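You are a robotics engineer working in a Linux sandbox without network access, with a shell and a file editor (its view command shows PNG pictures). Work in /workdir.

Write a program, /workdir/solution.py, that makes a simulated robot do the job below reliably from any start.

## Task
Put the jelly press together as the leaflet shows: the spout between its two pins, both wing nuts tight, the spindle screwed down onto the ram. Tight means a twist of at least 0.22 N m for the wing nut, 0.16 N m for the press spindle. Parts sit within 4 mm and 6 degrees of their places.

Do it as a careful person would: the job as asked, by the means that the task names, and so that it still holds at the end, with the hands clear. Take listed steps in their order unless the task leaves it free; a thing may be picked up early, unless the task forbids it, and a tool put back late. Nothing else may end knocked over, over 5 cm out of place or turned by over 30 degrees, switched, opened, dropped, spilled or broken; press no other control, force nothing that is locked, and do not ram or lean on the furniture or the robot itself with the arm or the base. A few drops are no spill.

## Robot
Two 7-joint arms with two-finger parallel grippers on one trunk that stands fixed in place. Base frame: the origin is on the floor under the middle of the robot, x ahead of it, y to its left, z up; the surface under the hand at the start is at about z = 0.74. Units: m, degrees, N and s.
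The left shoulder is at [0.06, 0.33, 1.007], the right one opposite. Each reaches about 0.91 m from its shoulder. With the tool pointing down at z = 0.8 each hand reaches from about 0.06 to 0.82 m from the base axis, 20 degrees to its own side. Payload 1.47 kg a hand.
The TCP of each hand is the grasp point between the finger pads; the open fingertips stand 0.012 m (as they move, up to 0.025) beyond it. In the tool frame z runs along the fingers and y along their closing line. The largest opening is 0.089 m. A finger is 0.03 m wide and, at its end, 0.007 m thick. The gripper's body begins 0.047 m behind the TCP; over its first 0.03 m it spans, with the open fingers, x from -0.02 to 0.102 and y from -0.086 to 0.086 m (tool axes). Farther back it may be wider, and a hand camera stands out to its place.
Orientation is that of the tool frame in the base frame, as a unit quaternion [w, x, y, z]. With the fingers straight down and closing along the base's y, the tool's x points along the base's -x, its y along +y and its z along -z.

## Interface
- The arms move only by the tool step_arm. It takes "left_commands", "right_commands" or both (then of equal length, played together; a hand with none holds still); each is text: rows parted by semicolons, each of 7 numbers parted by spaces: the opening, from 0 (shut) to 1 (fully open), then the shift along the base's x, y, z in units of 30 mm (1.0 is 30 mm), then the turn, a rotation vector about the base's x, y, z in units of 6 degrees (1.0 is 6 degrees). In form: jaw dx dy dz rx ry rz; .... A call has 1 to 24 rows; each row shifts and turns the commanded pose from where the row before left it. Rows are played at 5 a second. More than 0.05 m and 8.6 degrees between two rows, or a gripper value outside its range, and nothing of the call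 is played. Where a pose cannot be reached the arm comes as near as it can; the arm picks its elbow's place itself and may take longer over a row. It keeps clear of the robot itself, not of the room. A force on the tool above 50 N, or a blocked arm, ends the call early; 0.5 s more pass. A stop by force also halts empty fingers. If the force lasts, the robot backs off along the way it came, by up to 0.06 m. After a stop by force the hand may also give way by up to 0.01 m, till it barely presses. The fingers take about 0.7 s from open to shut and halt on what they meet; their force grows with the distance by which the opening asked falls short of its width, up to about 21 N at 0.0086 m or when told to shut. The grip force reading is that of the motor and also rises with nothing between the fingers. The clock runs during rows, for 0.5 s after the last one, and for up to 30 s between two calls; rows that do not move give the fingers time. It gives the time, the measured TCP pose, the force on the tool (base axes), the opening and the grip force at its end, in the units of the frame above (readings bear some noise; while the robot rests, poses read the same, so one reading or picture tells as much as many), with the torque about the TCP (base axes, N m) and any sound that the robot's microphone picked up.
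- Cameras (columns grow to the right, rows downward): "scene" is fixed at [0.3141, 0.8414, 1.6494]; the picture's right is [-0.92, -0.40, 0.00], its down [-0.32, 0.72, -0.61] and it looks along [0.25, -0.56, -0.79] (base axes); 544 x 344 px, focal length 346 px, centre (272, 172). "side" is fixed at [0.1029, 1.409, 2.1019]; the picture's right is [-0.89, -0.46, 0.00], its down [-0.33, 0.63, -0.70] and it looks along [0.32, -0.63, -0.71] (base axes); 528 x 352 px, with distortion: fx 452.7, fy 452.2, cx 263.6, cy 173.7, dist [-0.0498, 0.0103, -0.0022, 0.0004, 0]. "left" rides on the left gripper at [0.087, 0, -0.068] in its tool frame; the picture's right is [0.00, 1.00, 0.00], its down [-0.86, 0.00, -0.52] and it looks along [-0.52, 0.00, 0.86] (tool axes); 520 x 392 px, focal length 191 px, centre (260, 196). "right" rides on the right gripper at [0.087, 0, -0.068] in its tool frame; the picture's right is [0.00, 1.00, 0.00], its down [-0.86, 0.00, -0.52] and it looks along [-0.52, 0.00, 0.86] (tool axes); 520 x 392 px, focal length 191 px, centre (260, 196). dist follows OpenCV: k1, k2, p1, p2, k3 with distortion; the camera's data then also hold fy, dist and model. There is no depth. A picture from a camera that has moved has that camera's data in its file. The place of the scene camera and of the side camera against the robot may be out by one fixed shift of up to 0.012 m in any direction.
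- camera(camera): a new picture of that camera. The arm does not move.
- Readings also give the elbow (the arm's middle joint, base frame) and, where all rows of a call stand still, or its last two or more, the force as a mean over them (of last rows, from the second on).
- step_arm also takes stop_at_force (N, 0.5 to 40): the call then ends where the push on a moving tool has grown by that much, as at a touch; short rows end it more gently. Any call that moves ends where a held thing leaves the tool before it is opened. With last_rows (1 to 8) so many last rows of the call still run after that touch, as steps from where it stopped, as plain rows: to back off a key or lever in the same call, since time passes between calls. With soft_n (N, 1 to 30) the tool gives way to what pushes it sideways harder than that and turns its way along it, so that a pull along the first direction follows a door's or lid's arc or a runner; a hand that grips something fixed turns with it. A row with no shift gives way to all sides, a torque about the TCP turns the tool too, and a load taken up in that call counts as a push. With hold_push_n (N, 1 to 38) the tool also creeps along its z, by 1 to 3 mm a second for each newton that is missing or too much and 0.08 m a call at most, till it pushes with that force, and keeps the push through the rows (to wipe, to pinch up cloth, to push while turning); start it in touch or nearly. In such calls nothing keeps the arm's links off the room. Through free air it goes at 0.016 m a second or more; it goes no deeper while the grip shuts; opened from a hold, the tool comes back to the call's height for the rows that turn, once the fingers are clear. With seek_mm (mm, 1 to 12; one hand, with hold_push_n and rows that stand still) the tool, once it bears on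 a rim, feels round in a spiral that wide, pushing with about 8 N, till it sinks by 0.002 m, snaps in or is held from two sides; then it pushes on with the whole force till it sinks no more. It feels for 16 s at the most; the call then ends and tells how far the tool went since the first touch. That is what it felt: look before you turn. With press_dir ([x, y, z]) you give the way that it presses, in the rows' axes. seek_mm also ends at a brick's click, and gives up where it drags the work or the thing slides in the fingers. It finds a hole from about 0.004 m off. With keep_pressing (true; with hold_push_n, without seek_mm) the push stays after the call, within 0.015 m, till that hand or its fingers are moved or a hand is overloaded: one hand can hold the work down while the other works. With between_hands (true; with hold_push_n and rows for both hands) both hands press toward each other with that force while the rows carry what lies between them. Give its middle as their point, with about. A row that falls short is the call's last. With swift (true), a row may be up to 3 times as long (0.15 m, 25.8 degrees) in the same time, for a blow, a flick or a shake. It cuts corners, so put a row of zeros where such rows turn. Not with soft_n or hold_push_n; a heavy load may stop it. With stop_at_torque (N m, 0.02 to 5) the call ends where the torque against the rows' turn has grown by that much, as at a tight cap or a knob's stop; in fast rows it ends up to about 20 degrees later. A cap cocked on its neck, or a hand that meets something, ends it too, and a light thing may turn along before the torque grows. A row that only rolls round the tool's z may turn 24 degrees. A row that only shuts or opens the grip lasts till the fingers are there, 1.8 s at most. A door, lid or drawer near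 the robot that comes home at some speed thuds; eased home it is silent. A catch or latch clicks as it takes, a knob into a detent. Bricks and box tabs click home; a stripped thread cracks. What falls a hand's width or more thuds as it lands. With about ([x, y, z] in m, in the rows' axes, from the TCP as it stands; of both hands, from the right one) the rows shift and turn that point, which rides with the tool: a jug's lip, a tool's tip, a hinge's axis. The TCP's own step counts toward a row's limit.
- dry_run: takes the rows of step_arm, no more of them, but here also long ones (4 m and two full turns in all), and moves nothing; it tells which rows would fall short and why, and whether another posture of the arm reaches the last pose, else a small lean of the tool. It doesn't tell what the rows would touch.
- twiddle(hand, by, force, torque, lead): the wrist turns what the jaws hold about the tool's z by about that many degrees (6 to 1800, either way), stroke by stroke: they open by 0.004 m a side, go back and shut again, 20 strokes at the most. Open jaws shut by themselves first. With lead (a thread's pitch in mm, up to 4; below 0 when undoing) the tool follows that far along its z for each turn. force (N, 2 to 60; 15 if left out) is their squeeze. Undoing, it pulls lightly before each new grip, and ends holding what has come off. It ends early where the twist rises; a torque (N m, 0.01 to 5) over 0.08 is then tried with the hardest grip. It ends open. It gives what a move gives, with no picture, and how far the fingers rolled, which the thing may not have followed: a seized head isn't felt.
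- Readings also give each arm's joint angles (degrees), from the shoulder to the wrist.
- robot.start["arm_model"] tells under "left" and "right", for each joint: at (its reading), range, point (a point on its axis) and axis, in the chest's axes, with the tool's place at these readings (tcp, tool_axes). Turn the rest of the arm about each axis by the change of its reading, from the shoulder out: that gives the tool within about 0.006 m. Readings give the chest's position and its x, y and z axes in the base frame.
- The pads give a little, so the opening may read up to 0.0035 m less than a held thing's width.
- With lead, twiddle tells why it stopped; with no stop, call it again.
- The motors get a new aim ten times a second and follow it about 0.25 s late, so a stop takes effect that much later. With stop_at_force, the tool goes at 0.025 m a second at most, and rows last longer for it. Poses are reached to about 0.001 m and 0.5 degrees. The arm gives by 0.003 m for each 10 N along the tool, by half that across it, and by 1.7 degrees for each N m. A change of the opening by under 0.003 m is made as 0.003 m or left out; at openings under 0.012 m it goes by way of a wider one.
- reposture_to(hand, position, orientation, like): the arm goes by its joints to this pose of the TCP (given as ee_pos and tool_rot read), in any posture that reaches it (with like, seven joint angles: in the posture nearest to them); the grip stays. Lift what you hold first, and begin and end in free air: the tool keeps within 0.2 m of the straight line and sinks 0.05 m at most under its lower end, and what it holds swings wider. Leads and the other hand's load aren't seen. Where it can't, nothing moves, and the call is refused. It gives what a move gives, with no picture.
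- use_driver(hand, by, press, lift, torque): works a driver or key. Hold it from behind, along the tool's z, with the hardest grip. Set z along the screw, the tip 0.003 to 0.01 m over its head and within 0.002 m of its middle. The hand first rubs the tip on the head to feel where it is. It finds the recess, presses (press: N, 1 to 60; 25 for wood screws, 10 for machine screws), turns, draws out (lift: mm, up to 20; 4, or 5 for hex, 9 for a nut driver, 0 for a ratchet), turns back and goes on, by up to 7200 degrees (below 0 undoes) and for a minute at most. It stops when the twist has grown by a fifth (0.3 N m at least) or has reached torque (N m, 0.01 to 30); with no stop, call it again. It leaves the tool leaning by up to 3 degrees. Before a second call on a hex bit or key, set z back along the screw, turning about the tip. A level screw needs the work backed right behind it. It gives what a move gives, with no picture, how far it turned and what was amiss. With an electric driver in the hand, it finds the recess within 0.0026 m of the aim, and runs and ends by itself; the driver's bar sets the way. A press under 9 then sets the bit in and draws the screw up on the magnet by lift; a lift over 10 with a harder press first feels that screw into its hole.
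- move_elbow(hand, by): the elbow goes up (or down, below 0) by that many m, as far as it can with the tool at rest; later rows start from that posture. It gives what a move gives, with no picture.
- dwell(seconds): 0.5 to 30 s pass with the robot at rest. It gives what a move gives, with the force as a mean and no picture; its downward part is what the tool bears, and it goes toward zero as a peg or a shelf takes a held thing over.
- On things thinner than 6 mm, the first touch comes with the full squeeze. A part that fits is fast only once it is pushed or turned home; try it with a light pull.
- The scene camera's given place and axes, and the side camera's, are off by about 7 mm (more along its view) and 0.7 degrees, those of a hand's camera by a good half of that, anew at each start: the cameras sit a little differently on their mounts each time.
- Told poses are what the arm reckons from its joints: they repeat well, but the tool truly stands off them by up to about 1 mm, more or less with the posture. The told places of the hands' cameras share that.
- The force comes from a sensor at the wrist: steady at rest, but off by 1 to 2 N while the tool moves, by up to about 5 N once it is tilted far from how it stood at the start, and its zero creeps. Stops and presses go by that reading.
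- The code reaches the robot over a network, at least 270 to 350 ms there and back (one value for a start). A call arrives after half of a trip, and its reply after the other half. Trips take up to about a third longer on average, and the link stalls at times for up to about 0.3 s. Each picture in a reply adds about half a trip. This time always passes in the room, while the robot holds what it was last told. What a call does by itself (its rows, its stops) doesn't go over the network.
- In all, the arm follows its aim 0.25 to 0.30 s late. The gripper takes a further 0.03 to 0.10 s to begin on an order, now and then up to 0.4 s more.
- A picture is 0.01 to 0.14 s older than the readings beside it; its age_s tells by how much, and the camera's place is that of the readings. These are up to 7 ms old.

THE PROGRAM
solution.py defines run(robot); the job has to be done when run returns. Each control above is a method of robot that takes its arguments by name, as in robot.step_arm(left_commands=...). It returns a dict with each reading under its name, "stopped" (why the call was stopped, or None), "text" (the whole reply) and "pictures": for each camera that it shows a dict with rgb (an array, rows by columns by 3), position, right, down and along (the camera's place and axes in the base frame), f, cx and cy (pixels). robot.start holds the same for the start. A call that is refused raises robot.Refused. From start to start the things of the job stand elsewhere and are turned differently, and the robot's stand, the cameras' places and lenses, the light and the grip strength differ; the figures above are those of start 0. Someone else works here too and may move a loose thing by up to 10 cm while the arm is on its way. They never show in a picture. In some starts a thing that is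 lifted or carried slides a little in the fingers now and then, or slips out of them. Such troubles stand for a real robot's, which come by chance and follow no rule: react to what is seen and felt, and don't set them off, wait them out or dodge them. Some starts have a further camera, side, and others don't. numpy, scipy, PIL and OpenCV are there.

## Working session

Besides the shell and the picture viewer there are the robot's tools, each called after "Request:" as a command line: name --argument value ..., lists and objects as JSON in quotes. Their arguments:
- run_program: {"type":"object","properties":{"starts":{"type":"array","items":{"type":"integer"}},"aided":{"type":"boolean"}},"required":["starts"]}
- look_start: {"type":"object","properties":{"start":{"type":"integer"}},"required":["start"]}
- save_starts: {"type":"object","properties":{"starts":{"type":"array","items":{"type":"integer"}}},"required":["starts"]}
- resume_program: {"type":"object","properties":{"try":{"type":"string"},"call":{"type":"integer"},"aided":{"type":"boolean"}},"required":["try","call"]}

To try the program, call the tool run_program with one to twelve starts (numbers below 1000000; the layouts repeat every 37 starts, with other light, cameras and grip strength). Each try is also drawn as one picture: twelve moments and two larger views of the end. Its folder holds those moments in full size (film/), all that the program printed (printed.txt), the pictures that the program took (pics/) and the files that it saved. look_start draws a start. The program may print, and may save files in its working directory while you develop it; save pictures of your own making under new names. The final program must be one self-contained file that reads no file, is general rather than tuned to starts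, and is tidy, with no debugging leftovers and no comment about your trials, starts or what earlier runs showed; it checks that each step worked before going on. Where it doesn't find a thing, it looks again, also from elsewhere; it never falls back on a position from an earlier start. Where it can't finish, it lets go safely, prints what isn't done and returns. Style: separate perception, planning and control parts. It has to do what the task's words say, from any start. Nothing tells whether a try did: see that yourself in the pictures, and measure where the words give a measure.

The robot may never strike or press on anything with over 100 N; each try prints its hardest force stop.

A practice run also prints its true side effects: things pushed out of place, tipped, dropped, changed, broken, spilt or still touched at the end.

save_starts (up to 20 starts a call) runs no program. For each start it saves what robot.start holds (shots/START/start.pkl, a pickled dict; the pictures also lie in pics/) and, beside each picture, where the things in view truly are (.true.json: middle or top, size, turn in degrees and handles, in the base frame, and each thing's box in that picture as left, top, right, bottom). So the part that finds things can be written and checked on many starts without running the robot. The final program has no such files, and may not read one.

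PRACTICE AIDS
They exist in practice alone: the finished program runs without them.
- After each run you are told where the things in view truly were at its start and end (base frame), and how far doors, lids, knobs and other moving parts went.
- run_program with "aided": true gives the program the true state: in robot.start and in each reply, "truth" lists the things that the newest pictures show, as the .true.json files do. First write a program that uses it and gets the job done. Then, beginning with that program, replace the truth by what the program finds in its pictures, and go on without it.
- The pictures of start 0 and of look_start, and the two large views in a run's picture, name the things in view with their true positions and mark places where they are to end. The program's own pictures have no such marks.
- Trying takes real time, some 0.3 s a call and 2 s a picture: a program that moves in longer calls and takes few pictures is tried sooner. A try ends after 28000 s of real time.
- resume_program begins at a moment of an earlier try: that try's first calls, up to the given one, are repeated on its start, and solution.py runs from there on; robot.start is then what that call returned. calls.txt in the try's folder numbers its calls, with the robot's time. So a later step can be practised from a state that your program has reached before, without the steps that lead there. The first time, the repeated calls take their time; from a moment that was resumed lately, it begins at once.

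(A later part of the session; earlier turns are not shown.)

```bash
cd /workdir && cat src/d_map.py src/e_search.py
```

```text
# =============================================================================================
# Perception: the table, and what stands on it besides the parts
# =============================================================================================


def grid(low, high, cell, z=TABLE):
    """Points of a level grid; the first index runs along x and the second along y."""
    xs, ys = (np.arange(a, b, cell) for a, b in zip(low[:2], high[:2]))
    return np.stack(np.broadcast_arrays(xs[:, None], ys, z), -1)


def depth_inside(outline, points):
    """How far points lie inside a convex outline; negative outside it."""
    sides = ConvexHull(outline).equations
    return -(np.asarray(points)[..., :2] @ sides[:, :2].T + sides[:, 2]).max(-1)


def grown(outline, margin):
    around = np.reshape(outline, (-1, 1, 2)) + polygon(margin, 8)
    return cv2.convexHull(around.reshape(-1, 2).astype(np.float32))[:, 0]


def table_outline(views):
    """The rectangle round the largest level patch that has the table's colour."""
    cells = grid((-0.3, -1.3), (1.3, 1.3), 0.01)
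    votes, seen = np.zeros((2, *cells.shape[:2]))
    for view in views:
        pixels, distance = view.project(cells)[0], norm(cells - view.eye)
        glare = view.sample(view.rgb, pixels).min(-1) > 0.93
        weight = (view.shows(cells) & ~glare & (distance < 1.1)) / distance ** 2
        votes += weight * (view.paint(["table"], pixels) > 0.5)
        seen += weight
    patch = ndimage.binary_opening(votes > 0.45 * seen, np.ones((3, 3)))
    labels, count = ndimage.label(ndimage.binary_dilation(patch, iterations=3))
    if not count:
        return None
    largest = patch & (labels == np.bincount(labels[patch]).argmax())
    return cv2.boxPoints(cv2.minAreaRect(cells[largest][:, :2].astype(np.float32)))


def find_clutter(views, things, *regions, cell=0.01):
    """Convex things round whatever hides the table from every side and is no known thing."""
    cells = grid(regions[-1].min(0), regions[-1].max(0), cell)
    known = [view.covered(things, 2) for view in views]

    def see_through(points):
        clear, blocked = np.zeros((2, *points.shape[:-1]))
        for view, mask in zip(views, known):
            pixels = view.project(points)[0]
            counts = (view.shows(points) & (norm(points - view.eye) < 0.8)
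                      & (view.sample(view.rgb, pixels).min(-1) < 0.93))
            table = view.paint(["table"], pixels) > 0.5
            clear += counts & table
            blocked += counts & ~table & (view.sample(mask, pixels, cv2.INTER_NEAREST) == 0)
        return clear, blocked

    clear, blocked = see_through(cells)
    footprint = (blocked >= 2) & (clear <= 0.15 * blocked)
    footprint &= np.all([depth_inside(region, cells) > cell for region in regions], 0)
    footprint = ndimage.binary_opening(footprint, np.ones((2, 2)))
    labels, count = ndimage.label(footprint, np.ones((3, 3)))
    room = ndimage.distance_transform_edt(footprint) * cell
    clutter = []
    for patch in (labels == k + 1 for k in range(count)):
        heights = np.arange(0, min(0.3, 6 * room[patch].max()), cell)
        columns = cells[patch][:, None] + heights[:, None] * Z
        clear, blocked = see_through(columns)
        solid = columns[np.minimum.accumulate((clear <= 0.15 * blocked), axis=1)]
        corners = (solid[:, None] + box((-6, 6), (-6, 6), (0, 10))).reshape(-1, 3)
        shape = Shape([corners[ConvexHull(corners).vertices]], 6 * MM)
        clutter.append(Thing("clutter", np.eye(4), shape))
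    return clutter


# =============================================================================================
# Perception: searching for parts
# =============================================================================================

# How many there are of a kind; its paints; how many turns about its z leave it the same (0 if it
# is round); the turns in which it rests on a flat top; the least merit at which it is believed.
Kind = namedtuple("Kind", "count paints symmetry rests least")
UPRIGHT = np.zeros(3)
KINDS = {
    "stand": Kind(1, ("green",), 1, (UPRIGHT,), 0.25),
    "yoke": Kind(1, ("green",), 2, (UPRIGHT,), 0.25),
    "ring": Kind(1, ("grey", "black"), 9, (UPRIGHT,), 0.25),
    "rack": Kind(1, ("walnut",), 2, (UPRIGHT,), 0.25),
    "board": Kind(1, ("walnut",), 1, (UPRIGHT,), 0.25),
    "hoop": Kind(1, ("red",), 9, (UPRIGHT,), 0.25),
    "pan": Kind(1, ("white",), 1, (UPRIGHT,), 0.17),
    "stave": Kind(9, ("oak",), 2, (UPRIGHT, X * 90 * DEG, Y * 90 * DEG), 0.37),
    "ram": Kind(1, ("walnut", "oak"), 0, (UPRIGHT, X * 111 * DEG), 0.25),
    "spindle": Kind(1, ("black", "grey"), 6, (X * 90 * DEG,), 0.25),
    "washer": Kind(2, ("white", "grey"), 0, (UPRIGHT,), 0.45),
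    "nut": Kind(2, ("speck",), 2, (UPRIGHT, X * 98 * DEG), 0.36),
}
SPINDLE_SEAT = shift(95 * MM, 0, 11 * MM)     # in the frame of the board


def bears(thing):
    """Whether other things may lie on a thing."""
    return thing.kind in ("rack", "board") or (thing.fitted and thing.kind in ("stand", "pan", "ring"))


def resting(shape, vector):
    """The pose in which a turned body rests on z = 0 with its middle over the origin."""
    pose = turn(vector)
    x, y, _ = carry(pose, shape.middle)
    return shift(-x, -y, -carry(pose, shape.corners)[:, 2].min()) @ pose if norm(vector) else pose


def rests_of(thing):
    """The poses in which a thing rests on z = 0, each with the like side up that is nearest up."""
    count = KINDS[thing.kind].symmetry or 72
    return [max((resting(thing.shape, vector) @ turn(Z * 2 * np.pi * k / count)
                 for k in range(count)), key=lambda rest: rest[2, :3] @ thing.pose[2, :3])
            for vector in KINDS[thing.kind].rests]


def best_views(views, point, count):
    showing = [view for view in views if view.shows(point + 0.02 * np.array([X, Y, -X, -Y])).any()]
    return sorted(showing, key=lambda view: norm(view.eye - point))[:count]


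def evidence(views, images, masks, cells, levels, cell):
    """For a stack of level grids, the mean over the views of what they show at each cell."""
    sums = np.zeros((levels, *cells.shape[:2], 2), np.float32)
    for view, image, mask in zip(views, images, masks):
        pair = np.dstack([image, np.ones_like(image)]) * (mask == 0)[..., None]
        weight = (view.project(cells)[1] > 0.05) * (0.4 / norm(cells - view.eye)) ** 2
        weight = np.repeat(weight[..., None], 2, -1).astype(np.float32)
        lens = np.array([[view.focal, 0, view.centre[0]], [0, view.focal, view.centre[1]],
                         [0, 0, 1]]) @ view.pose[:3, :3].T
        for level in range(levels):
            plane = np.c_[cell * Y, cell * X, cells[0, 0] + level * cell * Z - view.eye]
            sums[level] += weight * cv2.warpPerspective(
                pair, lens @ plane, cells.shape[1::-1],
                flags=cv2.INTER_LINEAR | cv2.WARP_INVERSE_MAP)
    return sums[..., 0] / (sums[..., 1] + 0.3)


def probes_of(thing, cell):
    """Points just inside a thing's edges, which count for it, and beside it, which count against."""
    shape = thing.shape
    outward = unit(shape.edges.first + shape.edges.second)
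    inner, outer = (shape.edges.points + k * outward for k in (-0.6 * cell, 1.6 * cell))
    inner = carry(thing.pose, inner[shape.distance(inner) < 0.3 * MM])
    outer = carry(thing.pose, outer[shape.distance(outer) > cell])
    outer = outer[thing.entry(outer + 0.2 * Z, outer - 0.2 * Z) == 1]
    count = int(np.clip(shape.radius / MM * 1.5, 50, 200))
    inner, outer = (p[np.linspace(0, len(p) - 1, count).astype(int)] for p in (inner, outer))
    return np.vstack([inner, outer]), np.repeat([1, -0.7], count).astype(np.float32) / count


def likely_poses(kind, views, known, region):
    """Poses within a convex region at which the kind's paints fill its model, best first."""
    shape, (count, paints, symmetry, rests, _) = SHAPES[kind], KINDS[kind]
    cell = 4 * MM if shape.radius > 0.03 else 2.5 * MM
    cells = grid(region.min(0) - shape.radius - 0.04, region.max(0) + shape.radius + 0.04, cell)
    masked = [thing for thing in known if not bears(thing) or KINDS[thing.kind].paints[0] in paints]
    top = 0.02 + max(carry(resting(shape, vector), shape.corners)[:, 2].max() for vector in rests)
    images = (np.maximum(view.paint(paints), 0.3 * (kind != "nut") * (1 - view.paint(["table"])))
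              for view in views)
    volume = evidence(views, images, [view.covered(masked) | view.hand for view in views],
                      cells, int(top / cell) + 2, cell)
    inside = depth_inside(region, cells) > 0
    nearest = ndimage.distance_transform_edt((volume.max(0) < 0.35) | ~inside) * cell
    hollow = max(shape.distance(shape.middle[None])[0], 0)
    middles = np.argwhere(inside & (nearest < hollow + 3 * cell))
    if not len(middles):
        return []
    feet = cells[tuple(middles.T)]
    feet[:, 2] = ground_under(known, feet)
    strides = np.array(volume.strides)[[1, 2, 0]] // volume.itemsize
    starts = np.c_[middles, np.round((feet[:, 2] - TABLE) / cell)].astype(int) @ strides
    found = []
    for vector in rests:
        rest = resting(shape, vector)
        probes, weights = probes_of(Thing(kind, rest), cell)
        period = 2 * np.pi / (1 if norm(vector) else symmetry or np.inf)
        steps = max(1, int(np.ceil(period / min(20 * DEG, 1.6 * cell / shape.radius))))
        for k in range(steps):
            spin = turn(Z * period * k / steps)
            spots = np.round(carry(spin, probes) / cell).astype(int)
            spots[:, 2] = np.clip(spots[:, 2], 0, len(volume) - 1)
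            scores = sum(weight * volume.take(starts + offset, mode="clip")
                         for weight, offset in zip(weights, spots @ strides))
            for _ in range(count + 6):
                i = scores.argmax()
                if scores[i] < 0.08:
                    break
                found.append((scores[i], shift(*feet[i]) @ spin @ rest))
                scores[np.abs(middles - middles[i]).max(1) * cell < 0.016] = 0
    return [pose for _, pose in sorted(found, key=lambda pair: -pair[0])]


@lru_cache(maxsize=None)
def all_turns(kind, step=15 * DEG):
    """Rotations that cover every way in which a part may have come to lie."""
    turns, period = [], 2 * np.pi / (KINDS[kind].symmetry or np.inf)
    most_tilt = np.pi if norm(KINDS[kind].rests[-1]) else np.pi / 2
    for tilt in np.arange(0, most_tilt + step / 2, step):
        bearings, rolls = (max(1, round(arc / step)) for arc in (2 * np.pi * np.sin(tilt), period))
        turns += [turn(heading(2 * np.pi * i / bearings) * tilt) @ turn(Z * period * k / rolls)
                  for i in range(bearings) for k in range(rolls)]
    return np.array(turns)


def edge_maps(view, pixels, size, hidden, bins):
    """For some directions, how strong an edge runs across each near some pixels of a size."""
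    smooth = cv2.GaussianBlur(view.rgb, (0, 0), max(0.6, 0.25 * size))
    light = (0.15 + smooth.mean(-1, keepdims=True)) * 4 / max(1, 0.4 * size)
    dx, dy = (cv2.Sobel(smooth, cv2.CV_32F, k, 1 - k) / light for k in (1, 0))
    angles = np.arange(bins, dtype=np.float32) * np.float32(np.pi / bins)
    across = np.array([norm(np.cos(angle) * dx + np.sin(angle) * dy) for angle in angles])
    strength = np.maximum(across - np.roll(across, bins // 2, 0), 0) ** 2
    strength = np.where(hidden, np.float32(0.15), strength / (strength + np.float32(0.06)))
    return np.array([view.sample(cv2.GaussianBlur(each, (0, 0), 0.6 * size), pixels)
                     for each in strength])


def tumbled_poses(kind, views, known, centre, count, half=16, reach=8, bins=8):
    """Poses near a centre, turned any way, at which the model's edges best meet the pictures'."""
    shape, turns = SHAPES[kind], all_turns(kind)
    cell, side = shape.radius / (half - 2), 2 * half + 1
    some = np.linspace(0, len(shape.edges.points) - 1, 400).astype(int)
    edges = Edges(*(column[some] for column in shape.edges))
    points, along, first, second = (
        (vectors @ turns[:, :3, :3].transpose(0, 2, 1)).astype(np.float32)
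        for vectors in (edges.points - shape.middle, *edges[1:4]))
    offsets = box(*[range(-reach, reach + 1)] * 3) / MM
    offsets = cell * offsets[norm(offsets) < reach]
    scores = np.zeros((len(turns), len(offsets)), np.float32)
    for view in views:
        middle, slopes = view.project(centre)[0], view.slopes(centre[None])[0]
        size = cell * np.linalg.norm(slopes, 2)
        facing = [np.sum(n * (view.eye - centre - points), -1) > 0 for n in (first, second)]
        shown = np.nonzero((facing[0] != facing[1]) | (facing[0] & edges.sharp))
        spots = (view.project(centre + points[shown])[0] - middle) / size
        spots = np.clip(spots.round().astype(int) + half, 0, side - 1)
        way = along[shown] @ slopes.T
        way = np.round(np.arctan2(way[:, 0], -way[:, 1]) * bins / np.pi).astype(int) % bins
        templates = sparse.csr_matrix(
            (1 / np.bincount(shown[0])[shown[0]], (shown[0], (way * side + spots[:, 0]) * side + spots[:, 1])),
            (len(turns), bins * side ** 2), np.float32)
        span = (-half - reach, -half - reach), (half + reach + 1, half + reach + 1)
        before = [thing for thing in known if not bears(thing)
                  and norm(thing.middle - view.eye) < norm(centre - view.eye) - shape.radius]
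        maps = edge_maps(view, middle + size * grid(*span, 1)[..., :2], size,
                         view.covered(before) | view.hand, bins)
        windows = np.lib.stride_tricks.sliding_window_view(maps, (2 * reach + 1,) * 2, (1, 2))
        shifts = np.round(offsets @ slopes.T / size).astype(int) + reach
        scores += (templates @ windows.reshape(bins * side ** 2, -1))[:, shifts @ (2 * reach + 1, 1)]
    poses = []
    for i in np.argsort(-scores.max(1))[:20 * count]:
        pose = shift(*centre + offsets[scores[i].argmax()]) @ turns[i] @ shift(*-shape.middle)
        if len(poses) < count and all(apart(pose, other)[1] > 20 * DEG for other in poses):
            poses.append(pose)
    return poses


def paint_share(thing, views, others):
    """The share of the thing's expected surface that shows its paints."""
    faces, normals = (column[:300] for column in thing.shape.faces)
    points, normals = carry(thing.pose, faces), normals @ thing.pose[:3, :3].T
    marks = [np.zeros(3)]
    for view in views:
        front = points[np.sum(unit(view.eye - points) * normals, 1) > 0.3]
        shown = front[view.shows(front, [other for other in others if other is not thing])]
        marks.append(view.paint(KINDS[thing.kind].paints, view.project(shown)[0]))
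    return np.concatenate(marks).mean()


def exposure(thing, views, others):
    """The largest share of a thing that any one of the views would show."""
    points = carry(thing.pose, thing.shape.faces.points[:60])
    others = [other for other in others if other is not thing]
    return max((view.shows(points, others).mean() for view in views
                if norm(view.eye - thing.middle) < 0.35 + 6 * thing.shape.radius), default=0)


def merit(thing, views, others):
    return edge_support(thing, views, others)[0] * np.sqrt(paint_share(thing, views, others))


def lying(thing):
    return tilt_of(thing.pose) > 5 * DEG


def freedom(thing):
    """How a loose thing may be moved in a fit to pictures from several sides."""
    if lying(thing):
        return LOOSE
    return (FLAT if KINDS[thing.kind].symmetry else ROUND) + UPWARD * (thing.pose[2, 3] > TABLE + MM)


def hovering(thing, others):
    """How far a thing is believed to be over what lies under it."""
    cloud = thing.cloud[::max(1, len(thing.shape.cloud) // 600)]
    near = [other for other in others if other is not thing and other.kind != "clutter"
            and norm(other.middle - thing.middle) < other.shape.radius + thing.shape.radius + 0.2]
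    starts, ends = cloud + 4 * MM * Z, cloud * (1, 1, 0) + (TABLE - 0.01) * Z
    shares = np.min([np.ones(len(cloud))] + [other.entry(starts, ends) for other in near], 0)
    gaps = np.minimum(shares * (starts - ends)[:, 2] - 4 * MM, cloud[:, 2] - TABLE)
    return gaps[shares > 0].min(initial=1)


def settle(thing, others):
    """Bring a tumbled thing into a rest that it is close to, and down on what is under it."""
    for rest in rests_of(thing):
        up = thing.pose[:3, :3] @ rest[2, :3]
        if up[2] > np.cos(min(2.5 * MM / thing.shape.radius, 6 * DEG)):
            thing.pose = turned_about(thing.middle, np.cross(up, Z)) @ thing.pose
    gap = hovering(thing, others)
    if abs(gap) < 3.5 * MM:
        thing.pose = raised(thing.pose, -gap)


def set_down(thing):
    """The pose on the table into which a thing falls that is let go close to one of its rests."""
    rest = max(rests_of(thing), key=lambda rest: rest[2, :3] @ thing.pose[2, :3])
    return place(*thing.middle[:2], TABLE, yaw_of(thing.pose @ inverse(rest))) @ rest


def overlap(first, second):
    if norm(first.middle - second.middle) > first.shape.radius + second.shape.radius:
        return False
    points = carry(inverse(second.pose) @ first.pose, first.shape.faces.points[:60])
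    near, share = (-1.5 * MM, 0.08) if bears(second) or second.fitted else (1.5 * MM, 0.25)
    return np.mean(second.shape.distance(points) < near) > share


def best_fit(rivals, views, others, spread=None, reaches=(4, 2.8, 2, 1.4, 1, 1)):
    """Of some rival beliefs, each fitted to the pictures, the one with most merit; and that."""
    for rival in rivals:
        fit([rival], [freedom(rival) if spread is None else spread], views, others, reaches)
    return max(((rival, merit(rival, views, others)) for rival in rivals), key=lambda pair: pair[1])


def polish(thing, views, others):
    """Refit a thing from nearby poses for as long as that helps; tell its merit."""
    symmetry, extent = KINDS[thing.kind].symmetry, norm(thing.shape.corners[:, :2]).max()
    slide, swing = min(0.012, extent / 4), min(0.012 / extent, 15 * DEG)
    moves = [shift(*way * slide) for way in (X, -X, Y, -Y)]
    if thing.shape.high[0] > 2 * thing.shape.high[1]:
        moves += [shift(2.2 * slide), shift(-2.2 * slide)]
    moves += [turn(Z * angle) for angle in (swing, -swing, np.pi)[:(0, 3, 2)[min(symmetry, 2)]]]
    views, others = best_views(views, thing.middle, 6), [o for o in others if o is not thing]
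    best, tried = -1, [np.eye(4)]
    for _ in range(1 if lying(thing) else 4):
        rival, value = best_fit([thing.moved(thing.pose @ move) for move in tried], views, others,
                                reaches=(2.8, 2, 1.4, 1, 1))
        if value < best + 0.01:
            break
        best, thing.pose, tried = value, rival.pose, moves
    return best


def identify(rivals, views, others, may_tumble):
    """What best explains the pictures round some rival beliefs, and its merit."""
    kind, least = rivals[0].kind, KINDS[rivals[0].kind].least
    views = best_views(views, rivals[0].middle, 6)
    best, value = best_fit(rivals, views, others)
    if 0.5 * least < value < 0.55:
        value = polish(best, views, others)
    if may_tumble and views and (lying(best) or value < least + 0.15):
        centre = best.middle if value > least else rivals[0].middle
        tumbled = [Thing(kind, pose) for pose in tumbled_poses(kind, views[:4], others, centre, 3)]
        other, more = best_fit(tumbled, views, others, LOOSE / 2, (2.8, 2.8, 2, 2, 1.4, 1.4, 1, 1))
        if more > value + 0.02 and abs(hovering(other, others)) < 6 * MM:
            best, value = other, more
    settle(best, others)
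    return best, value * min(1, exposure(best, views, others) / 0.6) ** 2


def search(kind, views, known, region, wanted, hints=(), may_tumble=True):
    """The likeliest further things of a kind, each fitted to the pictures, with their merits."""
    shape, least, found = SHAPES[kind], KINDS[kind].least, []
    poses = [*hints] + [board.pose @ SPINDLE_SEAT @ turn(Z * k * 30 * DEG) for board in known
                        for k in (0, 1) if (board.kind, kind) == ("board", "spindle")]
    poses += likely_poses(kind, views, known, region)
    distinct = (9 if KINDS[kind].symmetry == 9 else 25) * DEG
    for _ in range(wanted + len(hints) + (10 if shape.radius < 0.03 else 6)):
        if not poses or sum(value > least + 0.1 for _, value in found) >= wanted:
            break
        middle = carry(poses[0], shape.middle)
        near = [norm(carry(pose, shape.middle) - middle) < 0.02 for pose in poses]
        rivals = []
        for pose in itertools.compress(poses, near):
            if len(rivals) < 5 and all(apart(pose, other.pose)[1] > distinct for other in rivals):
                rivals.append(Thing(kind, pose))
        others = known + [thing for thing, value in found if value > least]
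        best, value = identify(rivals, views, others, may_tumble)
        poses = [pose for pose, gone in zip(poses, near)
                 if not gone and not (value > least and overlap(Thing(kind, pose), best))]
        twins = [pair for pair in found if pair[1] < value and overlap(best, pair[0])]
        if not any(overlap(best, other) for other in others if other not in dict(twins)):
            found = [pair for pair in found if pair not in twins] + [(best, value)]
    return sorted(found, key=lambda pair: -pair[1])
```

```bash
cd /workdir && cat src/e_world.py src/g_grips.py
```

```text
# =============================================================================================
# Perception: what is believed about the room
# =============================================================================================

LARGE = ("stand", "yoke", "ring", "rack", "board", "hoop", "pan")
SMALL = ("washer", "nut")
HOMES = {"washer": (0.026, 0, 0.016), "nut": (-0.09, 0, 0.01)}      # in the frame of the board


class World:
    """The table and the things on it."""

    def __init__(self):
        self.things, self.outline = [], None

    def every(self, kind):
        return [thing for thing in self.things if thing.kind == kind]

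    def loose(self, kind):
        return [thing for thing in self.every(kind) if not thing.fitted]

    def fitted(self, kind):
        return [thing for thing in self.every(kind) if thing.fitted]

    def besides(self, *things):
        return [thing for thing in self.things if thing not in things]

    def missing(self, kind):
        return KINDS[kind].count - len(self.every(kind))

    def known(self, kind):
        """The things that are surely no part of a kind."""
        return [thing for thing in self.things if thing.kind != "clutter"
                or (kind in SMALL and thing.shape.high[2] > TABLE + 0.05)]

    def homes(self, kind):
        """Where the board keeps the parts of a kind."""
        return [carry(board.pose, HOMES[kind]) for board in self.every("board") if kind in HOMES]

    def chart(self, views, lenses):
        """Find the table and the things in a first survey, and calibrate the lenses on them."""
        region = grown(self.outline, 0.02)
        for lens in lenses:
            aim_lens([view for view in views if view.lens is lens])
        self.find(LARGE, views, region, leniency=0.7)
        fit(self.things, [FLAT] * len(self.things), views, (), (4, 3, 3, 2, 2, 1.4), lenses)
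        self.things = [thing for thing in self.things
                       if polish(thing, views, self.things) > KINDS[thing.kind].least]
        for kinds in (LARGE, ("stave", "ram", "spindle")):
            self.find(kinds, views, region)
            fit(self.things, [freedom(thing) for thing in self.things], views, (),
                (2, 2, 1.4, 1.4, 1, 1), lenses)
        self.things += find_clutter(views, self.things, self.outline)
        for board in self.every("board"):
            self.find(("washer",), views, grown(board.cloud[:, :2], 0.01))

    def find(self, kinds, views, region, hints=(), leniency=1.0):
        """Search a region for the missing things of some kinds, for as long as more are found."""
        for kind in kinds:
            while self.missing(kind):
                poses = [hint.pose for hint in hints if hint.kind == kind]
                found = search(kind, views, self.known(kind), region, self.missing(kind), poses,
                               kind not in LARGE or bool(poses))
                note("found", kind, [(round(v, 2), t.middle.round(3), round(tilt_of(t.pose) / DEG)) for t, v in found[:self.missing(kind) + 1]])
                found = [thing for thing, value in found if value > leniency * KINDS[kind].least]
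                if not found:
                    break
                self.things += found[:self.missing(kind)]

    def take_stock(self, views, region, kinds, doubted=()):
        """From new pictures, forget what has left a region and look there for what is missing."""
        kinds = [kind for kind in KINDS if kind in kinds or kind not in SMALL]
        gone = [thing for thing in doubted if not thing.fitted]
        self.things = self.besides(*gone)
        for thing in list(self.things):
            if depth_inside(region, thing.middle) > 0 and (
                    thing.shape.radius < 0.1 if thing.kind == "clutter"
                    else thing.kind in kinds and not self.still_there(thing, views)):
                note("gone", thing.kind, thing.middle)
                self.things.remove(thing)
                gone.append(thing)
        self.find(kinds, views, region, gone)
        self.things += find_clutter(views, self.things, self.outline, region)

    def still_there(self, thing, views):
        """Refit a thing to new pictures; deny it only if they show its place without it."""
        views, others = best_views(views, thing.middle, 6), self.besides(thing)
        trial = thing.moved(thing.pose)
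        value = polish(trial, views, others)
        note("   recheck", thing.kind, round(merit(thing, views, others), 2), round(value, 2), (trial.middle - thing.middle) / MM)
        if value < (0.6 if thing.fitted else 0.8) * KINDS[thing.kind].least:
            return not self.in_sight(thing, views)
        if value > merit(thing, views, others) + 0.03:
            if thing.kind == "stand":
                self.move_press(trial.pose @ inverse(thing.pose))
            elif not thing.fitted:
                thing.pose = trial.pose
        return True

    def move_press(self, motion):
        for thing in self.things:
            if thing.fitted or thing.kind == "stand":
                thing.pose = motion @ thing.pose

    def in_sight(self, thing, views):
        """Whether the pictures would show enough of a thing to tell that it is there."""
        return exposure(thing, views, self.things) > 0.55

    def refit(self, thing, view, spread, starts):
        """The best fit to one picture that is found from some poses, and its merit."""
        others, fits = self.besides(thing), []
        widest = np.clip(3 * MM * view.focal / norm(view.eye - thing.middle), 2.5, 6)
        for start in starts:
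            trial, value = thing.moved(start), -1
            for _ in range(4):
                rival = trial.moved(trial.pose)
                fit([rival], [spread], [view], others, [*np.geomspace(widest, 1, 6), 1])
                gain = merit(rival, [view], others) - value
                if gain < 0.02:
                    break
                trial, value = rival, value + gain
            fits.append((trial.pose, value))
        return max(fits, key=lambda pair: pair[1])

    def confirm(self, thing, view, spread=FLAT + UPWARD):
        """Refit a thing to a new picture, if that bears it out; far only on clear evidence."""
        others = self.besides(thing)
        steady = thing.moved(thing.pose)
        fit([steady], [spread * 0.025], [view], others, (1.4, 1.4, 1, 1))
        pose, value = steady.pose, merit(steady, [view], others)
        far, more = self.refit(thing, view, spread, [thing.pose])
        note("confirm", thing.kind, round(value, 2), (steady.middle - thing.middle) / MM, round(more, 2), (thing.moved(far).middle - thing.middle) / MM, turn_vector(far @ inverse(thing.pose)) / DEG)
        if more > value + 0.04:
            pose, value = far, more
        if value < 0.6 * KINDS[thing.kind].least:
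            return not self.in_sight(thing, [view])
        thing.pose = pose
        return True

    def sight_stud(self, foot, view):
        """Refit the press by the top of one stud, if a picture shows it."""
        top = foot * (1, 1, 0) + (TABLE + STUD_TOP) * Z
        if view.shows(top + circle(3.5 * MM), self.things).all():
            note("stud", (find_disc(view, top, 3 * MM, 3.5 * MM) - top) / MM)
            self.move_press(shift(*find_disc(view, top, 3 * MM, 3.5 * MM) - top))

    def check_in_hand(self, thing, view):
        """Refit a held thing; far only if the picture clearly shows that it has slid."""
        others, play = self.besides(thing), play_in_hand(thing, view.tool)

        def support(trial):
            return edge_support(trial, [view], others)[0]

        sags = np.arange(-1, 3.1, 0.5) if norm(play[3:, 1]) > 0.5 * DEG else [0]
        trials = [thing.moved(raised(twisted(thing.pose, sag * play[:, 1], thing.middle), -drop))
                  for drop in np.arange(-2, 15, 1.5) * MM for sag in sags]
        steady, trials = thing.moved(thing.pose), sorted(trials, key=support)[-3:]
        fit([steady], [play * 0.3], [view], others, (2, 1.4, 1, 1))
        for trial in trials:
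            fit([trial], [play], [view], others, (4, 2.8, 2, 1.4, 1, 1))
        slid = max(trials, key=support)
        best = slid if support(slid) > support(steady) + 0.04 else steady
        note("inhand", thing.kind, round(support(steady), 2), round(support(slid), 2), ((best.middle - thing.middle) @ view.tool[:3, :3] / MM).round(1), (turn_vector(best.pose @ inverse(thing.pose)) @ view.tool[:3, :3] / DEG).round(1), "MOVED" * int(apart(best.pose, thing.pose)[0] > 1.5 * MM))
        thing.pose = best.pose


# =============================================================================================
# Planning: grips, seats and transfers
# =============================================================================================

# Where a part can be pinched: a point between the pads, the closing line, the part's width there,
# how far below the point the fingers reach, and whether the pads meet only a small spot.
Pinch = namedtuple("Pinch", "point axis width depth price spot")
# The tool's pose in the part's frame once it holds it, and as the fingers begin to close.
Grip = namedtuple("Grip", "pose closing width price")
Take = namedtuple("Take", "hand thing grip opening")


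def pinches(point, axis, width, depths, price=0.0, degrees=(0,), spot=False):
    """Pinches in some turns about the part's z, each dearer the less deep the fingers reach."""
    return [Pinch(carry(turn(Z * angle * DEG), MM * np.array(point)),
                  carry(turn(Z * angle * DEG), axis), width * MM, depth * MM, price + 0.2 * k, spot)
            for angle in degrees for k, depth in enumerate(depths)]


LEANS = np.radians([0, 10, -10, 20, -20, 35, -35, 45, -45, 55, -55])
SIDES, ROUND_ABOUT = range(0, 360, 40), range(0, 180, 15)
PINCHES = {
    "pan": pinches((89.4, 0, 13), X, 6, [8.8], 0, range(40, 321, 20)),
    "ring": pinches((56, 0, 13), X, 24, [11, 3.5], 0, SIDES),
    "stave": [pinch for height, price in ((66, 0), (48, 0.1), (30, 0.4), (14, 0.5))
              for pinch in pinches((0, 0, height), Y, 11.8, [11, -3], price)
              + pinches((0, 0, height), X, 30.6, [5, 1, -2.7], price + 0.05)]
    + pinches((0, 0, 87), Y, 6, [8], 0.2) + pinches((0, 0, 87), X, 27, [8, 3], 0.2),
    "hoop": pinches((62.2, 0, 12), X, 4.4, [10, 3.5], 0, SIDES),
    "ram": pinches((0, 0, 80), X, 31.2, [14, 6], 0, ROUND_ABOUT),
    "yoke": pinches((0, 0, 8), Y, 34.8, [7]),
    "washer": (pinches((0, 0, 2), X, 21.8, [4.5], 0, ROUND_ABOUT, spot=True)
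               + pinches((0, 0, 2), X, 21.8, [1.3], 1.5, ROUND_ABOUT, spot=True)),
    "nut": (pinches((0, 0, 17), Y, 3.4, [4])
            + pinches((0, 0, 18.5), X, 44.6, [5.3, 3.8], 0.3, spot=True)
            + pinches((0, 0, 11), Z, 22.2, [5, 2], 0.2) + pinches((0, 0, 6), Z, 12.2, [-2.5], 0.6)
            + pinches((0, 0, 9), X, 43, [2], 0.8)),
    "spindle": (pinches((0, 0, 67.3), Y, 48, [8], 0, (0, 60, 120))
                + pinches((0, 0, 67.3), X, 51.8, [12], 0.2, (0, 60, 120))
                + pinches((0, 0, 67.3), Z, 14.6, [-8], 0.2)),
}


def grips(kind, pose):
    """The grips on a part in a pose, from above or leaning about the closing line.

    Where that line slopes, the tool either slopes with it or stays level and lets the pads turn
    the part into line.
    """
    found, back = [], inverse(pose)
    for pinch in PINCHES[kind]:
        point, axis = carry(pose, pinch.point), pose[:3, :3] @ pinch.axis
        slope = np.arcsin(np.clip(axis[2], -1, 1))
        if abs(slope) > 55 * DEG:
            continue
        down = unit(axis[2] * axis - Z)
        aside = np.cross(axis, down)
        for lean, flip in itertools.product(LEANS, (1, -1)):
            along, rise = np.cos(lean) * down + np.sin(lean) * aside, 0.015 * abs(np.sin(lean))
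            offset = rise
            if pinch.spot:
                offset = 0.015 * np.cos(lean) - 1.2 * pinch.depth * np.tan(45 * DEG - abs(lean))
            tip = point + (pinch.depth - rise) * down + np.sign(lean) * offset * aside
            tool = shift(*tip - finger_length(pinch.width) * along)
            tool[:3, :3] = np.c_[np.cross(flip * axis, along), flip * axis, along]
            if abs(slope) < 27 * DEG:
                found.append(Grip(back @ tool, back @ tool, pinch.width, pinch.price))
            if abs(slope) > 4 * DEG:
                level = turned_about(point, aside * slope) @ tool
                found.append(Grip(back @ tool, back @ level, pinch.width, pinch.price + abs(slope)))
    return found


# How a part goes in: on what it sits, and where; its height over its seat when it may first
# touch, and when it is let go; how far it is turned so that its thread takes.
Fitting = namedtuple("Fitting", "base spots entry release twist", defaults=(0, 0))
FITTINGS = {
    "stand": Fitting("stand", [np.eye(4)], 0),
    "pan": Fitting("stand", [place(0, 0, PLATE, -90 * DEG)], 11 * MM),
    "ring": Fitting("pan", [shift(z=4 * MM)], 8 * MM),
    "stave": Fitting("ring", [turn(Z * NINTH * k) @ place(SOCKET, 0, 4 * MM, 90 * DEG)
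                              for k in range(9)], 14 * MM),
    "hoop": Fitting("ring", [shift(z=81.5 * MM)], 18 * MM, 11.5 * MM),
    "ram": Fitting("ring", [shift(z=18 * MM)], 81.3 * MM),
    "yoke": Fitting("stand", [shift(z=POST_TOP)], 30 * MM),
    "washer": Fitting("stand", [shift(x, 0, POST_TOP + 16 * MM) for x in (POST, -POST)],
                      14 * MM, 4 * MM),
    "nut": Fitting("washer", [shift(z=11 * MM)], 3 * MM, twist=45 * DEG),
    "spindle": Fitting("yoke", [shift(z=19 * MM)], 3 * MM, twist=45 * DEG),
}

# How a threaded part is driven home: its pitch and its travel; the height on it at which the
# fingertips work and their opening as they drive and as they go back; the angle of a stroke, and
# how much of it is play; the twist, in N m, that it is given.
Thread = namedtuple("Thread", "pitch travel height drive back stroke play twist")
THREADS = {
    "nut": Thread(1.25 * MM, 7.4 * MM, 8 * MM, 23 * MM, 55 * MM, 190 * DEG, 10 * DEG, 0.38),
    "spindle": Thread(5 * MM, 24.5 * MM, 58 * MM, 0, 60 * MM, 240 * DEG, 0, 0.3),
}


class Seat(namedtuple("Seat", "base local entry release twist", defaults=(0, 0, 0))):
    """A place for a part, in the frame of the thing that takes it, or on the table."""

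    @property
    def pose(self):
        return self.base.pose @ self.local if self.base else self.local


def seats_for(world, kind):
    """All places for the parts of a kind."""
    base, spots, *fitting = FITTINGS[kind]
    return [Seat(thing, spot, *fitting) for thing in world.every(base) for spot in spots]


def seat_under(world, thing):
    """The seat in which a part sits, or on whose thread it runs; or None."""
    symmetry = KINDS[thing.kind].symmetry
    for seat in seats_for(world, thing.kind):
        off = inverse(seat.pose) @ thing.pose
        if seat.twist:
            off[2, 3] -= np.clip(off[2, 3], -THREADS[thing.kind].travel - 2 * MM, 0)
        turned = 0 if seat.twist or not symmetry else wrap(yaw_of(off), 2 * np.pi / symmetry)
        if norm(origin(off)) < 3.5 * MM and max(tilt_of(off), abs(turned)) < 5.5 * DEG:
            return seat
    return None


def driving_pose(chain, point, yaw):
    """The tool's pose with its fingertips round a point, leaning no more than the reach asks."""
    outward = np.cross(-Z, unit((point - chain.shoulder) * (1, 1, 0)))
    for lean in np.arange(0, 25) * DEG:
        tool = tool_pose(point + 0.008 * Z, yaw, outward * lean) @ shift(z=-0.017)
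        if chain.stretch(tool) < LONGEST_ARM - 2 * MM:
            return tool
    return None


def cheapest(options, extra):
    """Go through (least cost, option) pairs by their full cost, finding extra costs as needed."""
    waiting = []
    for count, (least, option) in enumerate(sorted(options, key=lambda pair: pair[0])):
        while waiting and waiting[0][0] <= least:
            yield heapq.heappop(waiting)[2]
        cost = least + extra(*option)
        if cost < np.inf:
            heapq.heappush(waiting, (cost, count, option))
    yield from (option for *_, option in sorted(waiting))


def crowding(gap):
    return np.inf if gap < 0.6 * MM else max(0.0, 1 - gap / (6 * MM)) ** 2


def column_gap(room, tool, opening, height=0.06):
    """The clearance of a hand that comes straight down to a pose."""
    gap = lowest(tool, opening) - TABLE + 5.3 * MM
    if gap < 5.3 * MM:
        return 0
    for lift in np.arange(0, height + MM, 0.015):
        gap = min(gap, room.gap(gripper(opening), raised(tool, lift), 6 * MM))
        if gap < 0:
            break
    return gap


def approach(room, thing, grip):
    """The opening with which to come down on a thing, and the cost of how close that is."""
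    tool, options = thing.pose @ grip.closing, []
    if gripper(grip.width + 3 * MM).gap(carry(inverse(grip.pose), thing.shape.cloud), MM) < 0:
        return 0, np.inf
    for margin in (11 * MM, 7 * MM, 4 * MM, 2.5 * MM):
        opening = max(grip.width + 2 * margin, 0.013)
        cost = crowding(column_gap(room, tool, opening)) + 2 * crowding(margin - MM)
        cost += 9 * (column_gap(Room(thing.cloud), raised(tool, MM), opening, 0.02) < 0.6 * MM)
        options.append((cost, -opening))
        if cost == 0:
            break
    cost, opening = min(options)
    sight = np.linspace(origin(raised(tool, 0.03) @ CAMERA_ON_TOOL), thing.middle, 30)[:-4]
    hidden = room.tree.query(sight, distance_upper_bound=6 * MM)[0].min() < np.inf
    return -opening, cost + 0.3 * hidden if cost < 9 else np.inf


def parting(width):
    """The opening with which a part is let go."""
    return max(width + 7 * MM, 0.013)


def put_efforts(chain, grip, goals, seat, most_lean):
    """How awkward it is to bring a gripped part to each of some poses, fitted like a seat."""
    efforts = chain.effort(shift(z=seat.entry + 5 * MM) @ goals @ grip.pose)
    if seat.twist:
        efforts = np.maximum(efforts, chain.effort(goals @ turn(-Z * seat.twist) @ grip.pose))
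    return np.where(lean_of(goals @ grip.pose) < most_lean, efforts, np.inf)


def put_crowding(room, grip, seat):
    tool = raised(seat.pose, seat.release) @ grip.pose
    return crowding(column_gap(room, tool, parting(grip.width)))


class Planner:
    """Chooses the hand, the grip and the place for each move of a part."""

    def __init__(self, world, chains):
        self.world, self.chains = world, chains

    def room(self, *without, balls=()):
        clouds = [thing.cloud for thing in self.world.besides(*without)]
        return Room(np.vstack([np.zeros((0, 3))] + clouds), balls)

    def next_seat(self, kind):
        """The next place for a part of a kind, in each of the turns that it may have there.

        Places at the end of the arms' reach come first, then those that are close to a post.
        """
        def urgency(seat):
            tool = tool_pose(origin(seat.pose) + 0.1 * Z, 0)
            stretch = min(chain.stretch(tool) for chain in self.chains.values())
            return max(stretch, LONGEST_ARM), abs(carry(inverse(stand.pose), origin(seat.pose))[0])

        (stand,), taken = self.world.every("stand"), self.world.fitted(kind)
        seat = max((seat for seat in seats_for(self.world, kind) if all(
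            norm((origin(seat.pose) - origin(other.pose))[:2]) > 0.015 for other in taken)),
            key=urgency)
        turns = 24 if seat.twist else KINDS[kind].symmetry or 12
        return [seat._replace(local=seat.local @ turn(Z * 2 * np.pi * k / turns))
                for k in range(turns)]

    def transfers(self, things, seats, most_lean, prices=0):
        """Takes, each with a seat, by which a thing gets to one of the seats; the best first."""
        if not seats:
            return
        rooms = {thing: self.room(thing) for thing in things}
        goals, options = np.array([seat.pose for seat in seats]), []
        for thing in things:
            ways = prices + 0.3 * norm(goals[:, :3, 3] - origin(thing.pose))
            for grip, (hand, chain) in itertools.product(grips(thing.kind, thing.pose),
                                                         self.chains.items()):
                pick = chain.effort(thing.pose @ grip.closing) + grip.price
                if pick < np.inf:
                    costs = pick + ways + put_efforts(chain, grip, goals, seats[0], most_lean)
                    options += [(costs[i], (hand, thing, grip, seats[i]))
                                for i in np.argsort(costs)[:6] if costs[i] < np.inf]
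        approaches = {}

        def extra(hand, thing, grip, seat):
            if id(grip) not in approaches:
                approaches[id(grip)] = approach(rooms[thing], thing, grip)
            cost = approaches[id(grip)][1]
            return cost + put_crowding(rooms[thing], grip, seat) if cost < np.inf else cost

        for hand, thing, grip, seat in cheapest(options, extra):
            yield Take(hand, thing, grip, approaches[id(grip)][0]), seat

    def direct(self, things, most_lean):
        """Transfers of one of some parts straight to its seat."""
        kind = things[0].kind
        things = [thing for thing in things if kind == "spindle" or tilt_of(thing.pose) < 30 * DEG]
        return self.transfers(things, self.next_seat(kind), most_lean)

    def relays(self, thing, most_lean, chain, shunned):
        """Transfers of a part to a place on the table from which an arm can take it to its seat."""
        room, rest, finals = self.room(thing), rests_of(thing)[0], self.next_seat(thing.kind)
        goals, onward = np.array([seat.pose for seat in finals]), []
        for grip in grips(thing.kind, rest):
            efforts = put_efforts(chain, grip, goals, finals[0], most_lean)
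            costs = (efforts[i] + put_crowding(room, grip, finals[i])
                     for i in np.argsort(efforts)[:6] if efforts[i] < np.inf)
            onward.append((grip, chain, next((cost for cost in costs if cost < np.inf), np.inf)))
        places, prices = self.waiting_places(thing, rest, onward, shunned)
        rights_itself = thing.kind in ("nut", "ram") and lying(thing)
        tilts = np.radians((0, 12, -12, 24, -24) if rights_itself else (0,))
        rests = [resting(thing.shape, X * tilt) @ rest for tilt in tilts]
        seats = [Seat(None, pose @ rest) for pose in places for rest in rests]
        return self.transfers([thing], seats, np.pi, (prices[:, None] + abs(tilts)).ravel())

    def detours(self, thing):
        """Transfers of a lying part to a place where it lies free and can be stood up."""
        seats, prices = [], []
        for rest in rests_of(thing)[1:]:
            onward = [(grip, chain, lean_of(grip.pose)) for grip in grips(thing.kind, rest)
                      if lean_of(grip.pose) < 70 * DEG for chain in self.chains.values()]
            places, more = self.waiting_places(thing, rest, onward)
            seats += [Seat(None, pose @ rest, 8 * MM, 8 * MM) for pose in places]
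            prices += list(more)
        return self.transfers([thing], seats, np.pi, np.array(prices))

    def waiting_places(self, thing, rest, onward, shunned=()):
        """Free places at which a part at rest can be taken by a grip that goes on, with costs."""
        places, prices = self.free_places(thing, rest)
        best, alone = np.full(len(places), np.inf), Thing(thing.kind, raised(rest, TABLE))
        for grip, chain, cost in onward:
            if cost < np.inf and approach(Room([]), alone, grip)[1] < np.inf:
                best = np.minimum(best, chain.effort(places @ rest @ grip.pose) + grip.price + cost)
        for pose in shunned:
            best[norm(places[:, :2, 3] - origin(pose)[:2]) < 0.1] = np.inf
        return places[best < np.inf], (prices + best)[best < np.inf]

    def free_places(self, thing, rest):
        """Poses on the table with room for a part, and the cost of how crowded each is."""
        outline = self.world.outline
        cells = grid(outline.min(0), outline.max(0), 0.025).reshape(-1, 3)
        extent = norm(carry(rest, thing.shape.corners)[:, :2]).max()
        points = np.vstack([other.cloud for other in self.world.besides(thing)])
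        gaps = cKDTree(points[:, :2]).query(cells[:, :2])[0] - extent
        edge = depth_inside(outline, cells) - extent
        reach = np.max([norm(cells - chain.shoulder) for chain in self.chains.values()], 0)
        prices = 8 * np.maximum(0.07 - gaps, 0) + 8 * np.maximum(0.07 - edge, 0)
        usable = np.flatnonzero((gaps > 0.015) & (edge > 0.02) & (reach < 1.15))
        angles = np.arange(0, 360, 20) * DEG
        places = [place(*cells[i], angle) for i in usable for angle in angles]
        return np.reshape(places, (-1, 4, 4)), np.repeat(prices[usable], len(angles))
```

```bash
cd /workdir && cat src/g_views.py src/h_arm.py; cat ed.py sm.sh lg.sh ctx.sh off.py
```

```text
# =============================================================================================
# Planning: where to look from
# =============================================================================================

SURVEY_HEIGHT = TABLE + 0.32


def parking(chain):
    """Where a hand waits, out of the other's way and clear of the work."""
    side = np.sign(chain.shoulder[1])
    return tool_pose((0.3, side * 0.55, SURVEY_HEIGHT + 0.02), side * 130 * DEG)


def coverage(view, cells):
    """How well a view shows each cell from each of four sides."""
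    sight = view.eye - cells
    sides = np.array([X, Y, -X, -Y])
    facing = np.maximum(unit(sight * (1, 1, 0)) @ sides.T, 0) ** 2
    sharpness = np.minimum(0.42 / norm(sight), 1.1) ** 3
    return facing * (sharpness * view.shows(cells))[:, None]


def next_views(chains, views, cells, outline, count, least_gain):
    """The hands and tool poses whose pictures would add the most to what is seen of the cells."""
    options = []
    for hand, chain in chains.items():
        for radius, bearing, facing in itertools.product(
                (0.32, 0.42, 0.52, 0.62), np.arange(-120, 121, 15) * DEG,
                np.arange(45, 316, 45) * DEG):
            point = chain.shoulder * (1, 1, 0) + radius * heading(bearing) + SURVEY_HEIGHT * Z
            own_side = point[1] * np.sign(chain.shoulder[1]) > -0.1
            if own_side and -0.06 < depth_inside(outline, point):
                tool = tool_pose(point, bearing + facing)
                options.append((hand, tool, coverage(views[0].imagined(tool), cells)))
    covered, chosen = sum(coverage(view, cells) for view in views), []
    while options and len(chosen) < count:
        gains = [np.mean(np.exp(-2 * covered) * (1 - np.exp(-2 * more))) for *_, more in options]
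        if max(gains) < least_gain:
            break
        hand, tool, more = options.pop(int(np.argmax(gains)))
        covered = covered + more
        chosen.append((hand, tool))
    return chosen


def views_round(chains, room, point, height, count):
    """Hands and tool poses that show a point from several sides, with the camera over it."""
    def clear(chain, tool):
        while room.hand_gap(chain.pulled_in(tool), WIDEST, enough=0.03) < 0.025:
            tool = raised(tool, 0.015)
        return chain.pulled_in(tool)

    chosen = []
    for yaw in np.arange(count) * 2 * np.pi / count:
        options = []
        for (hand, chain), turned in itertools.product(chains.items(), np.radians([0, 25, -25])):
            aim = point + height * Z - 0.02 * heading(yaw + turned)
            tool = clear(chain, tool_pose(aim, yaw + turned))
            if abs(chain.wrist_angle(tool)) < 150 * DEG:
                cost = norm(origin(tool) - aim) + 0.05 * abs(turned) + 0.1 * chain.stretch(tool)
                options.append((cost, hand, tool))
        chosen += [option[1:] for option in sorted(options, key=lambda option: option[0])[:1]]
    return chosen


# =============================================================================================
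# Control: one arm's motions and touches
# =============================================================================================


class Trouble(Exception):
    """The job can't go on; the text says why."""


class Setback(Trouble):
    """A step did not work out; the things that it names need a fresh look."""

    def __init__(self, text, *things):
        super().__init__(text)
        self.things = things


def read_pose(reply, hand):
    w, *axis = unit(reply[hand + "_tool_rot"])
    angle = wrap(2 * np.arctan2(norm(axis), w))
    return shift(*reply[hand + "_ee_pos"]) @ turn(unit(axis) * angle)


def step_between(start, end):
    return np.r_[origin(end) - origin(start), turn_vector(end @ inverse(start))]


STILL = np.zeros(6)


class Arm:
    """One arm with its gripper and camera."""

    def __init__(self, robot, hand):
        self.robot, self.hand = robot, hand
        chest = shift(*robot.start["chest position"])
        chest[:3, :3] = np.array(robot.start["chest axes"]).T
        self.chain = Chain(robot.start["arm_model"][hand], chest)
        self.lens, self.held, self.load, self.source = Lens(), None, None, None
        self.bias = np.zeros(3)
        self.read(robot.start)
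        self.jaw = self.opening

    def read(self, reply):
        self.reply = reply
        self.stand_at(shift(*self.bias) @ read_pose(reply, self.hand))
        self.joints = np.radians(reply[self.hand + "_joint angles"])
        self.opening = reply[self.hand + "_grip_width"]
        self.force = np.array(reply[self.hand + "_contact_force"])
        self.torque = np.array(reply[self.hand + "_ft_torque"])

    def stand_at(self, tool):
        self.tool = tool
        if self.held:
            self.held.pose = tool @ self.load.pose

    def hold(self, thing):
        """Take it that a thing, or nothing, now rides with the tool."""
        self.held = thing
        self.load = thing and Load(thing.shape, inverse(self.tool) @ thing.pose)

    def rows(self, steps, **options):
        """Play steps, each a shift and a rotation vector; tell why they were stopped, if so."""
        text = "; ".join(" ".join(f"{value:.4f}" for value in (
            np.clip(self.jaw / WIDEST, 0, 1), *step[:3] / 0.03, *step[3:] / (6 * DEG)))
            for step in np.reshape(steps, (-1, 6)))
        try:
            self.read(self.robot.step_arm(**{self.hand + "_commands": text}, **options))
        except self.robot.Refused as refusal:
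            raise Setback(f"a move of the {self.hand} arm was refused: {refusal}") from None
        stopped, thing = self.reply["stopped"], self.held
        if thing and (self.opening < 0.8 * MM or "left the tool" in str(stopped)):
            self.hold(None)
            raise Setback(f"the {thing.kind} slipped out of the fingers", thing)
        return stopped

    def travel(self, poses):
        """Go through poses in free air."""
        while poses:
            chunk, poses = [self.tool] + poses[:22], poses[22:]
            steps = [step_between(a, b) for a, b in zip(chunk, chunk[1:])]
            stopped = self.rows(steps + [STILL] * (not poses))
            distance, angle = apart(self.tool, chunk[-1])
            if stopped or distance > 0.008 or angle > 3 * DEG:
                raise Setback(f"the {self.hand} arm did not arrive ({stopped or 'fell short'})")

    def nudge(self, step, pace=0.02, **options):
        """Shift and turn by a step, in rows no longer than the pace, and come to rest."""
        step = np.r_[step, STILL][:6]
        count = int(np.clip(np.ceil(max(norm(step[:3]) / pace, norm(step[3:]) / (4 * DEG))), 1, 22))
        return self.rows([step / count] * count + [STILL] * 2, **options)

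    def move(self, goal, pace=0.02, **options):
        return self.nudge(step_between(self.tool, goal), pace, **options)

    def roll(self, angle, pace=22 * DEG, **options):
        """Turn about the tool's own axis; above 0 is the way in which a screw goes in."""
        count = int(np.clip(np.ceil(abs(angle) / pace), 1, 21))
        return self.rows([np.r_[0, 0, 0, self.tool[:3, 2] * angle / count]] * count + [STILL] * 3,
                         **options)

    def reposture(self, joints):
        """Go by the joints to another posture with the same pose of the tool."""
        try:
            self.read(self.robot.reposture_to(
                hand=self.hand, position=self.reply[self.hand + "_ee_pos"],
                orientation=self.reply[self.hand + "_tool_rot"], like=np.degrees(joints).tolist()))
        except self.robot.Refused:
            self.read(self.robot.move_elbow(hand=self.hand, by=0.2))

    def set_jaw(self, opening):
        self.jaw = opening
        self.rows([STILL] * 3)

    def look(self):
        """A picture; from here on the tool's pose is reckoned as its camera tells it."""
        picture = self.robot.camera(camera=self.hand)["pictures"][self.hand]
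        view = View(picture, self.lens, self.opening)
        self.bias = self.bias + origin(view.tool) - origin(self.tool)
        self.stand_at(view.tool)
        return view
def sub(f,a,b,n=1):
    f='/workdir/'+f; s=open(f).read(); assert s.count(a)>=1,(f,a); open(f,'w').write(s.replace(a,b,n))
def between(f,a,b,new):
    f='/workdir/'+f; s=open(f).read(); i=s.index(a); j=s.index(b,i+1) if b else len(s); open(f,'w').write(s[:i]+new+s[j:])
#!/bin/bash
# sm.sh run [pattern]
for r in /workdir/runs/$1*; do echo "== $(basename $r) $(tail -1 $r/calls.txt)"; grep -E "${2:-SEATED|LOST|TROUBLE|MOVED|NOT CONF|RELAY|found nut}" $r/log.txt | sed 's/ [0-9]*s\]/]/; s/  */ /g; s/\[ /[/g' | python3 -c "
import sys,re
for l in sys.stdin: print(re.sub(r'(\d\.\d\d)\d+',r'\1',l.rstrip())[:${3:-120}])"; done
#!/bin/bash
# lg.sh run from to
awk -v a=$2 -v b=$3 '{n=substr($1,2)+0} n>=a && n<=b' $(ls -d /workdir/runs/$1* | head -1)/log.txt | sed 's/ [0-9]*s\]/]/; s/  */ /g; s/\[ /[/g' | cut -c1-${4:-170}
#!/bin/bash
# ctx.sh run pattern before after [nth] [width] [filter-out]
n=$(grep -E "$2" $(ls -d /workdir/runs/$1* | head -1)/log.txt | sed -n "${5:-1}p" | sed 's/\[\([0-9]*\) .*/\1/')
/workdir/lg.sh $1 $((n-$3)) $((n+$4)) 400 | grep -vE "relaxed|CHECKP${7:+|$7}" | sed "s/{'stop_at_force': \([0-9]*\)}/s\1/; s/stopped in row \([0-9]*\).*/STOP\1/; s/, / /g" | python3 -c "
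import sys,re
for l in sys.stdin: print(re.sub(r'(\d\.\d\d\d)\d+',r'\1',l.rstrip()).replace('-0. ','0 ').replace('0. ','0 ')[:${6:-125}])"
"""offline restore of a checkpoint"""
import os,sys
os.makedirs('/tmp/off',exist_ok=True); os.chdir('/tmp/off')
import glob
exec(''.join(open(f).read() for f in sorted(glob.glob('/workdir/src/*.py')))+open('/workdir/devtail.py').read())
def note(*a): print(" ".join("%.3f" % x if isinstance(x, float) else str(x) for x in a).replace("np.float64", "").replace("array", ""))
class Fake:
    Refused=Exception; start=None
def load(run,call):
    run=os.path.basename(sorted(glob.glob('/workdir/runs/%s*'%run))[0])
    return restore(Fake(),run,call)
```

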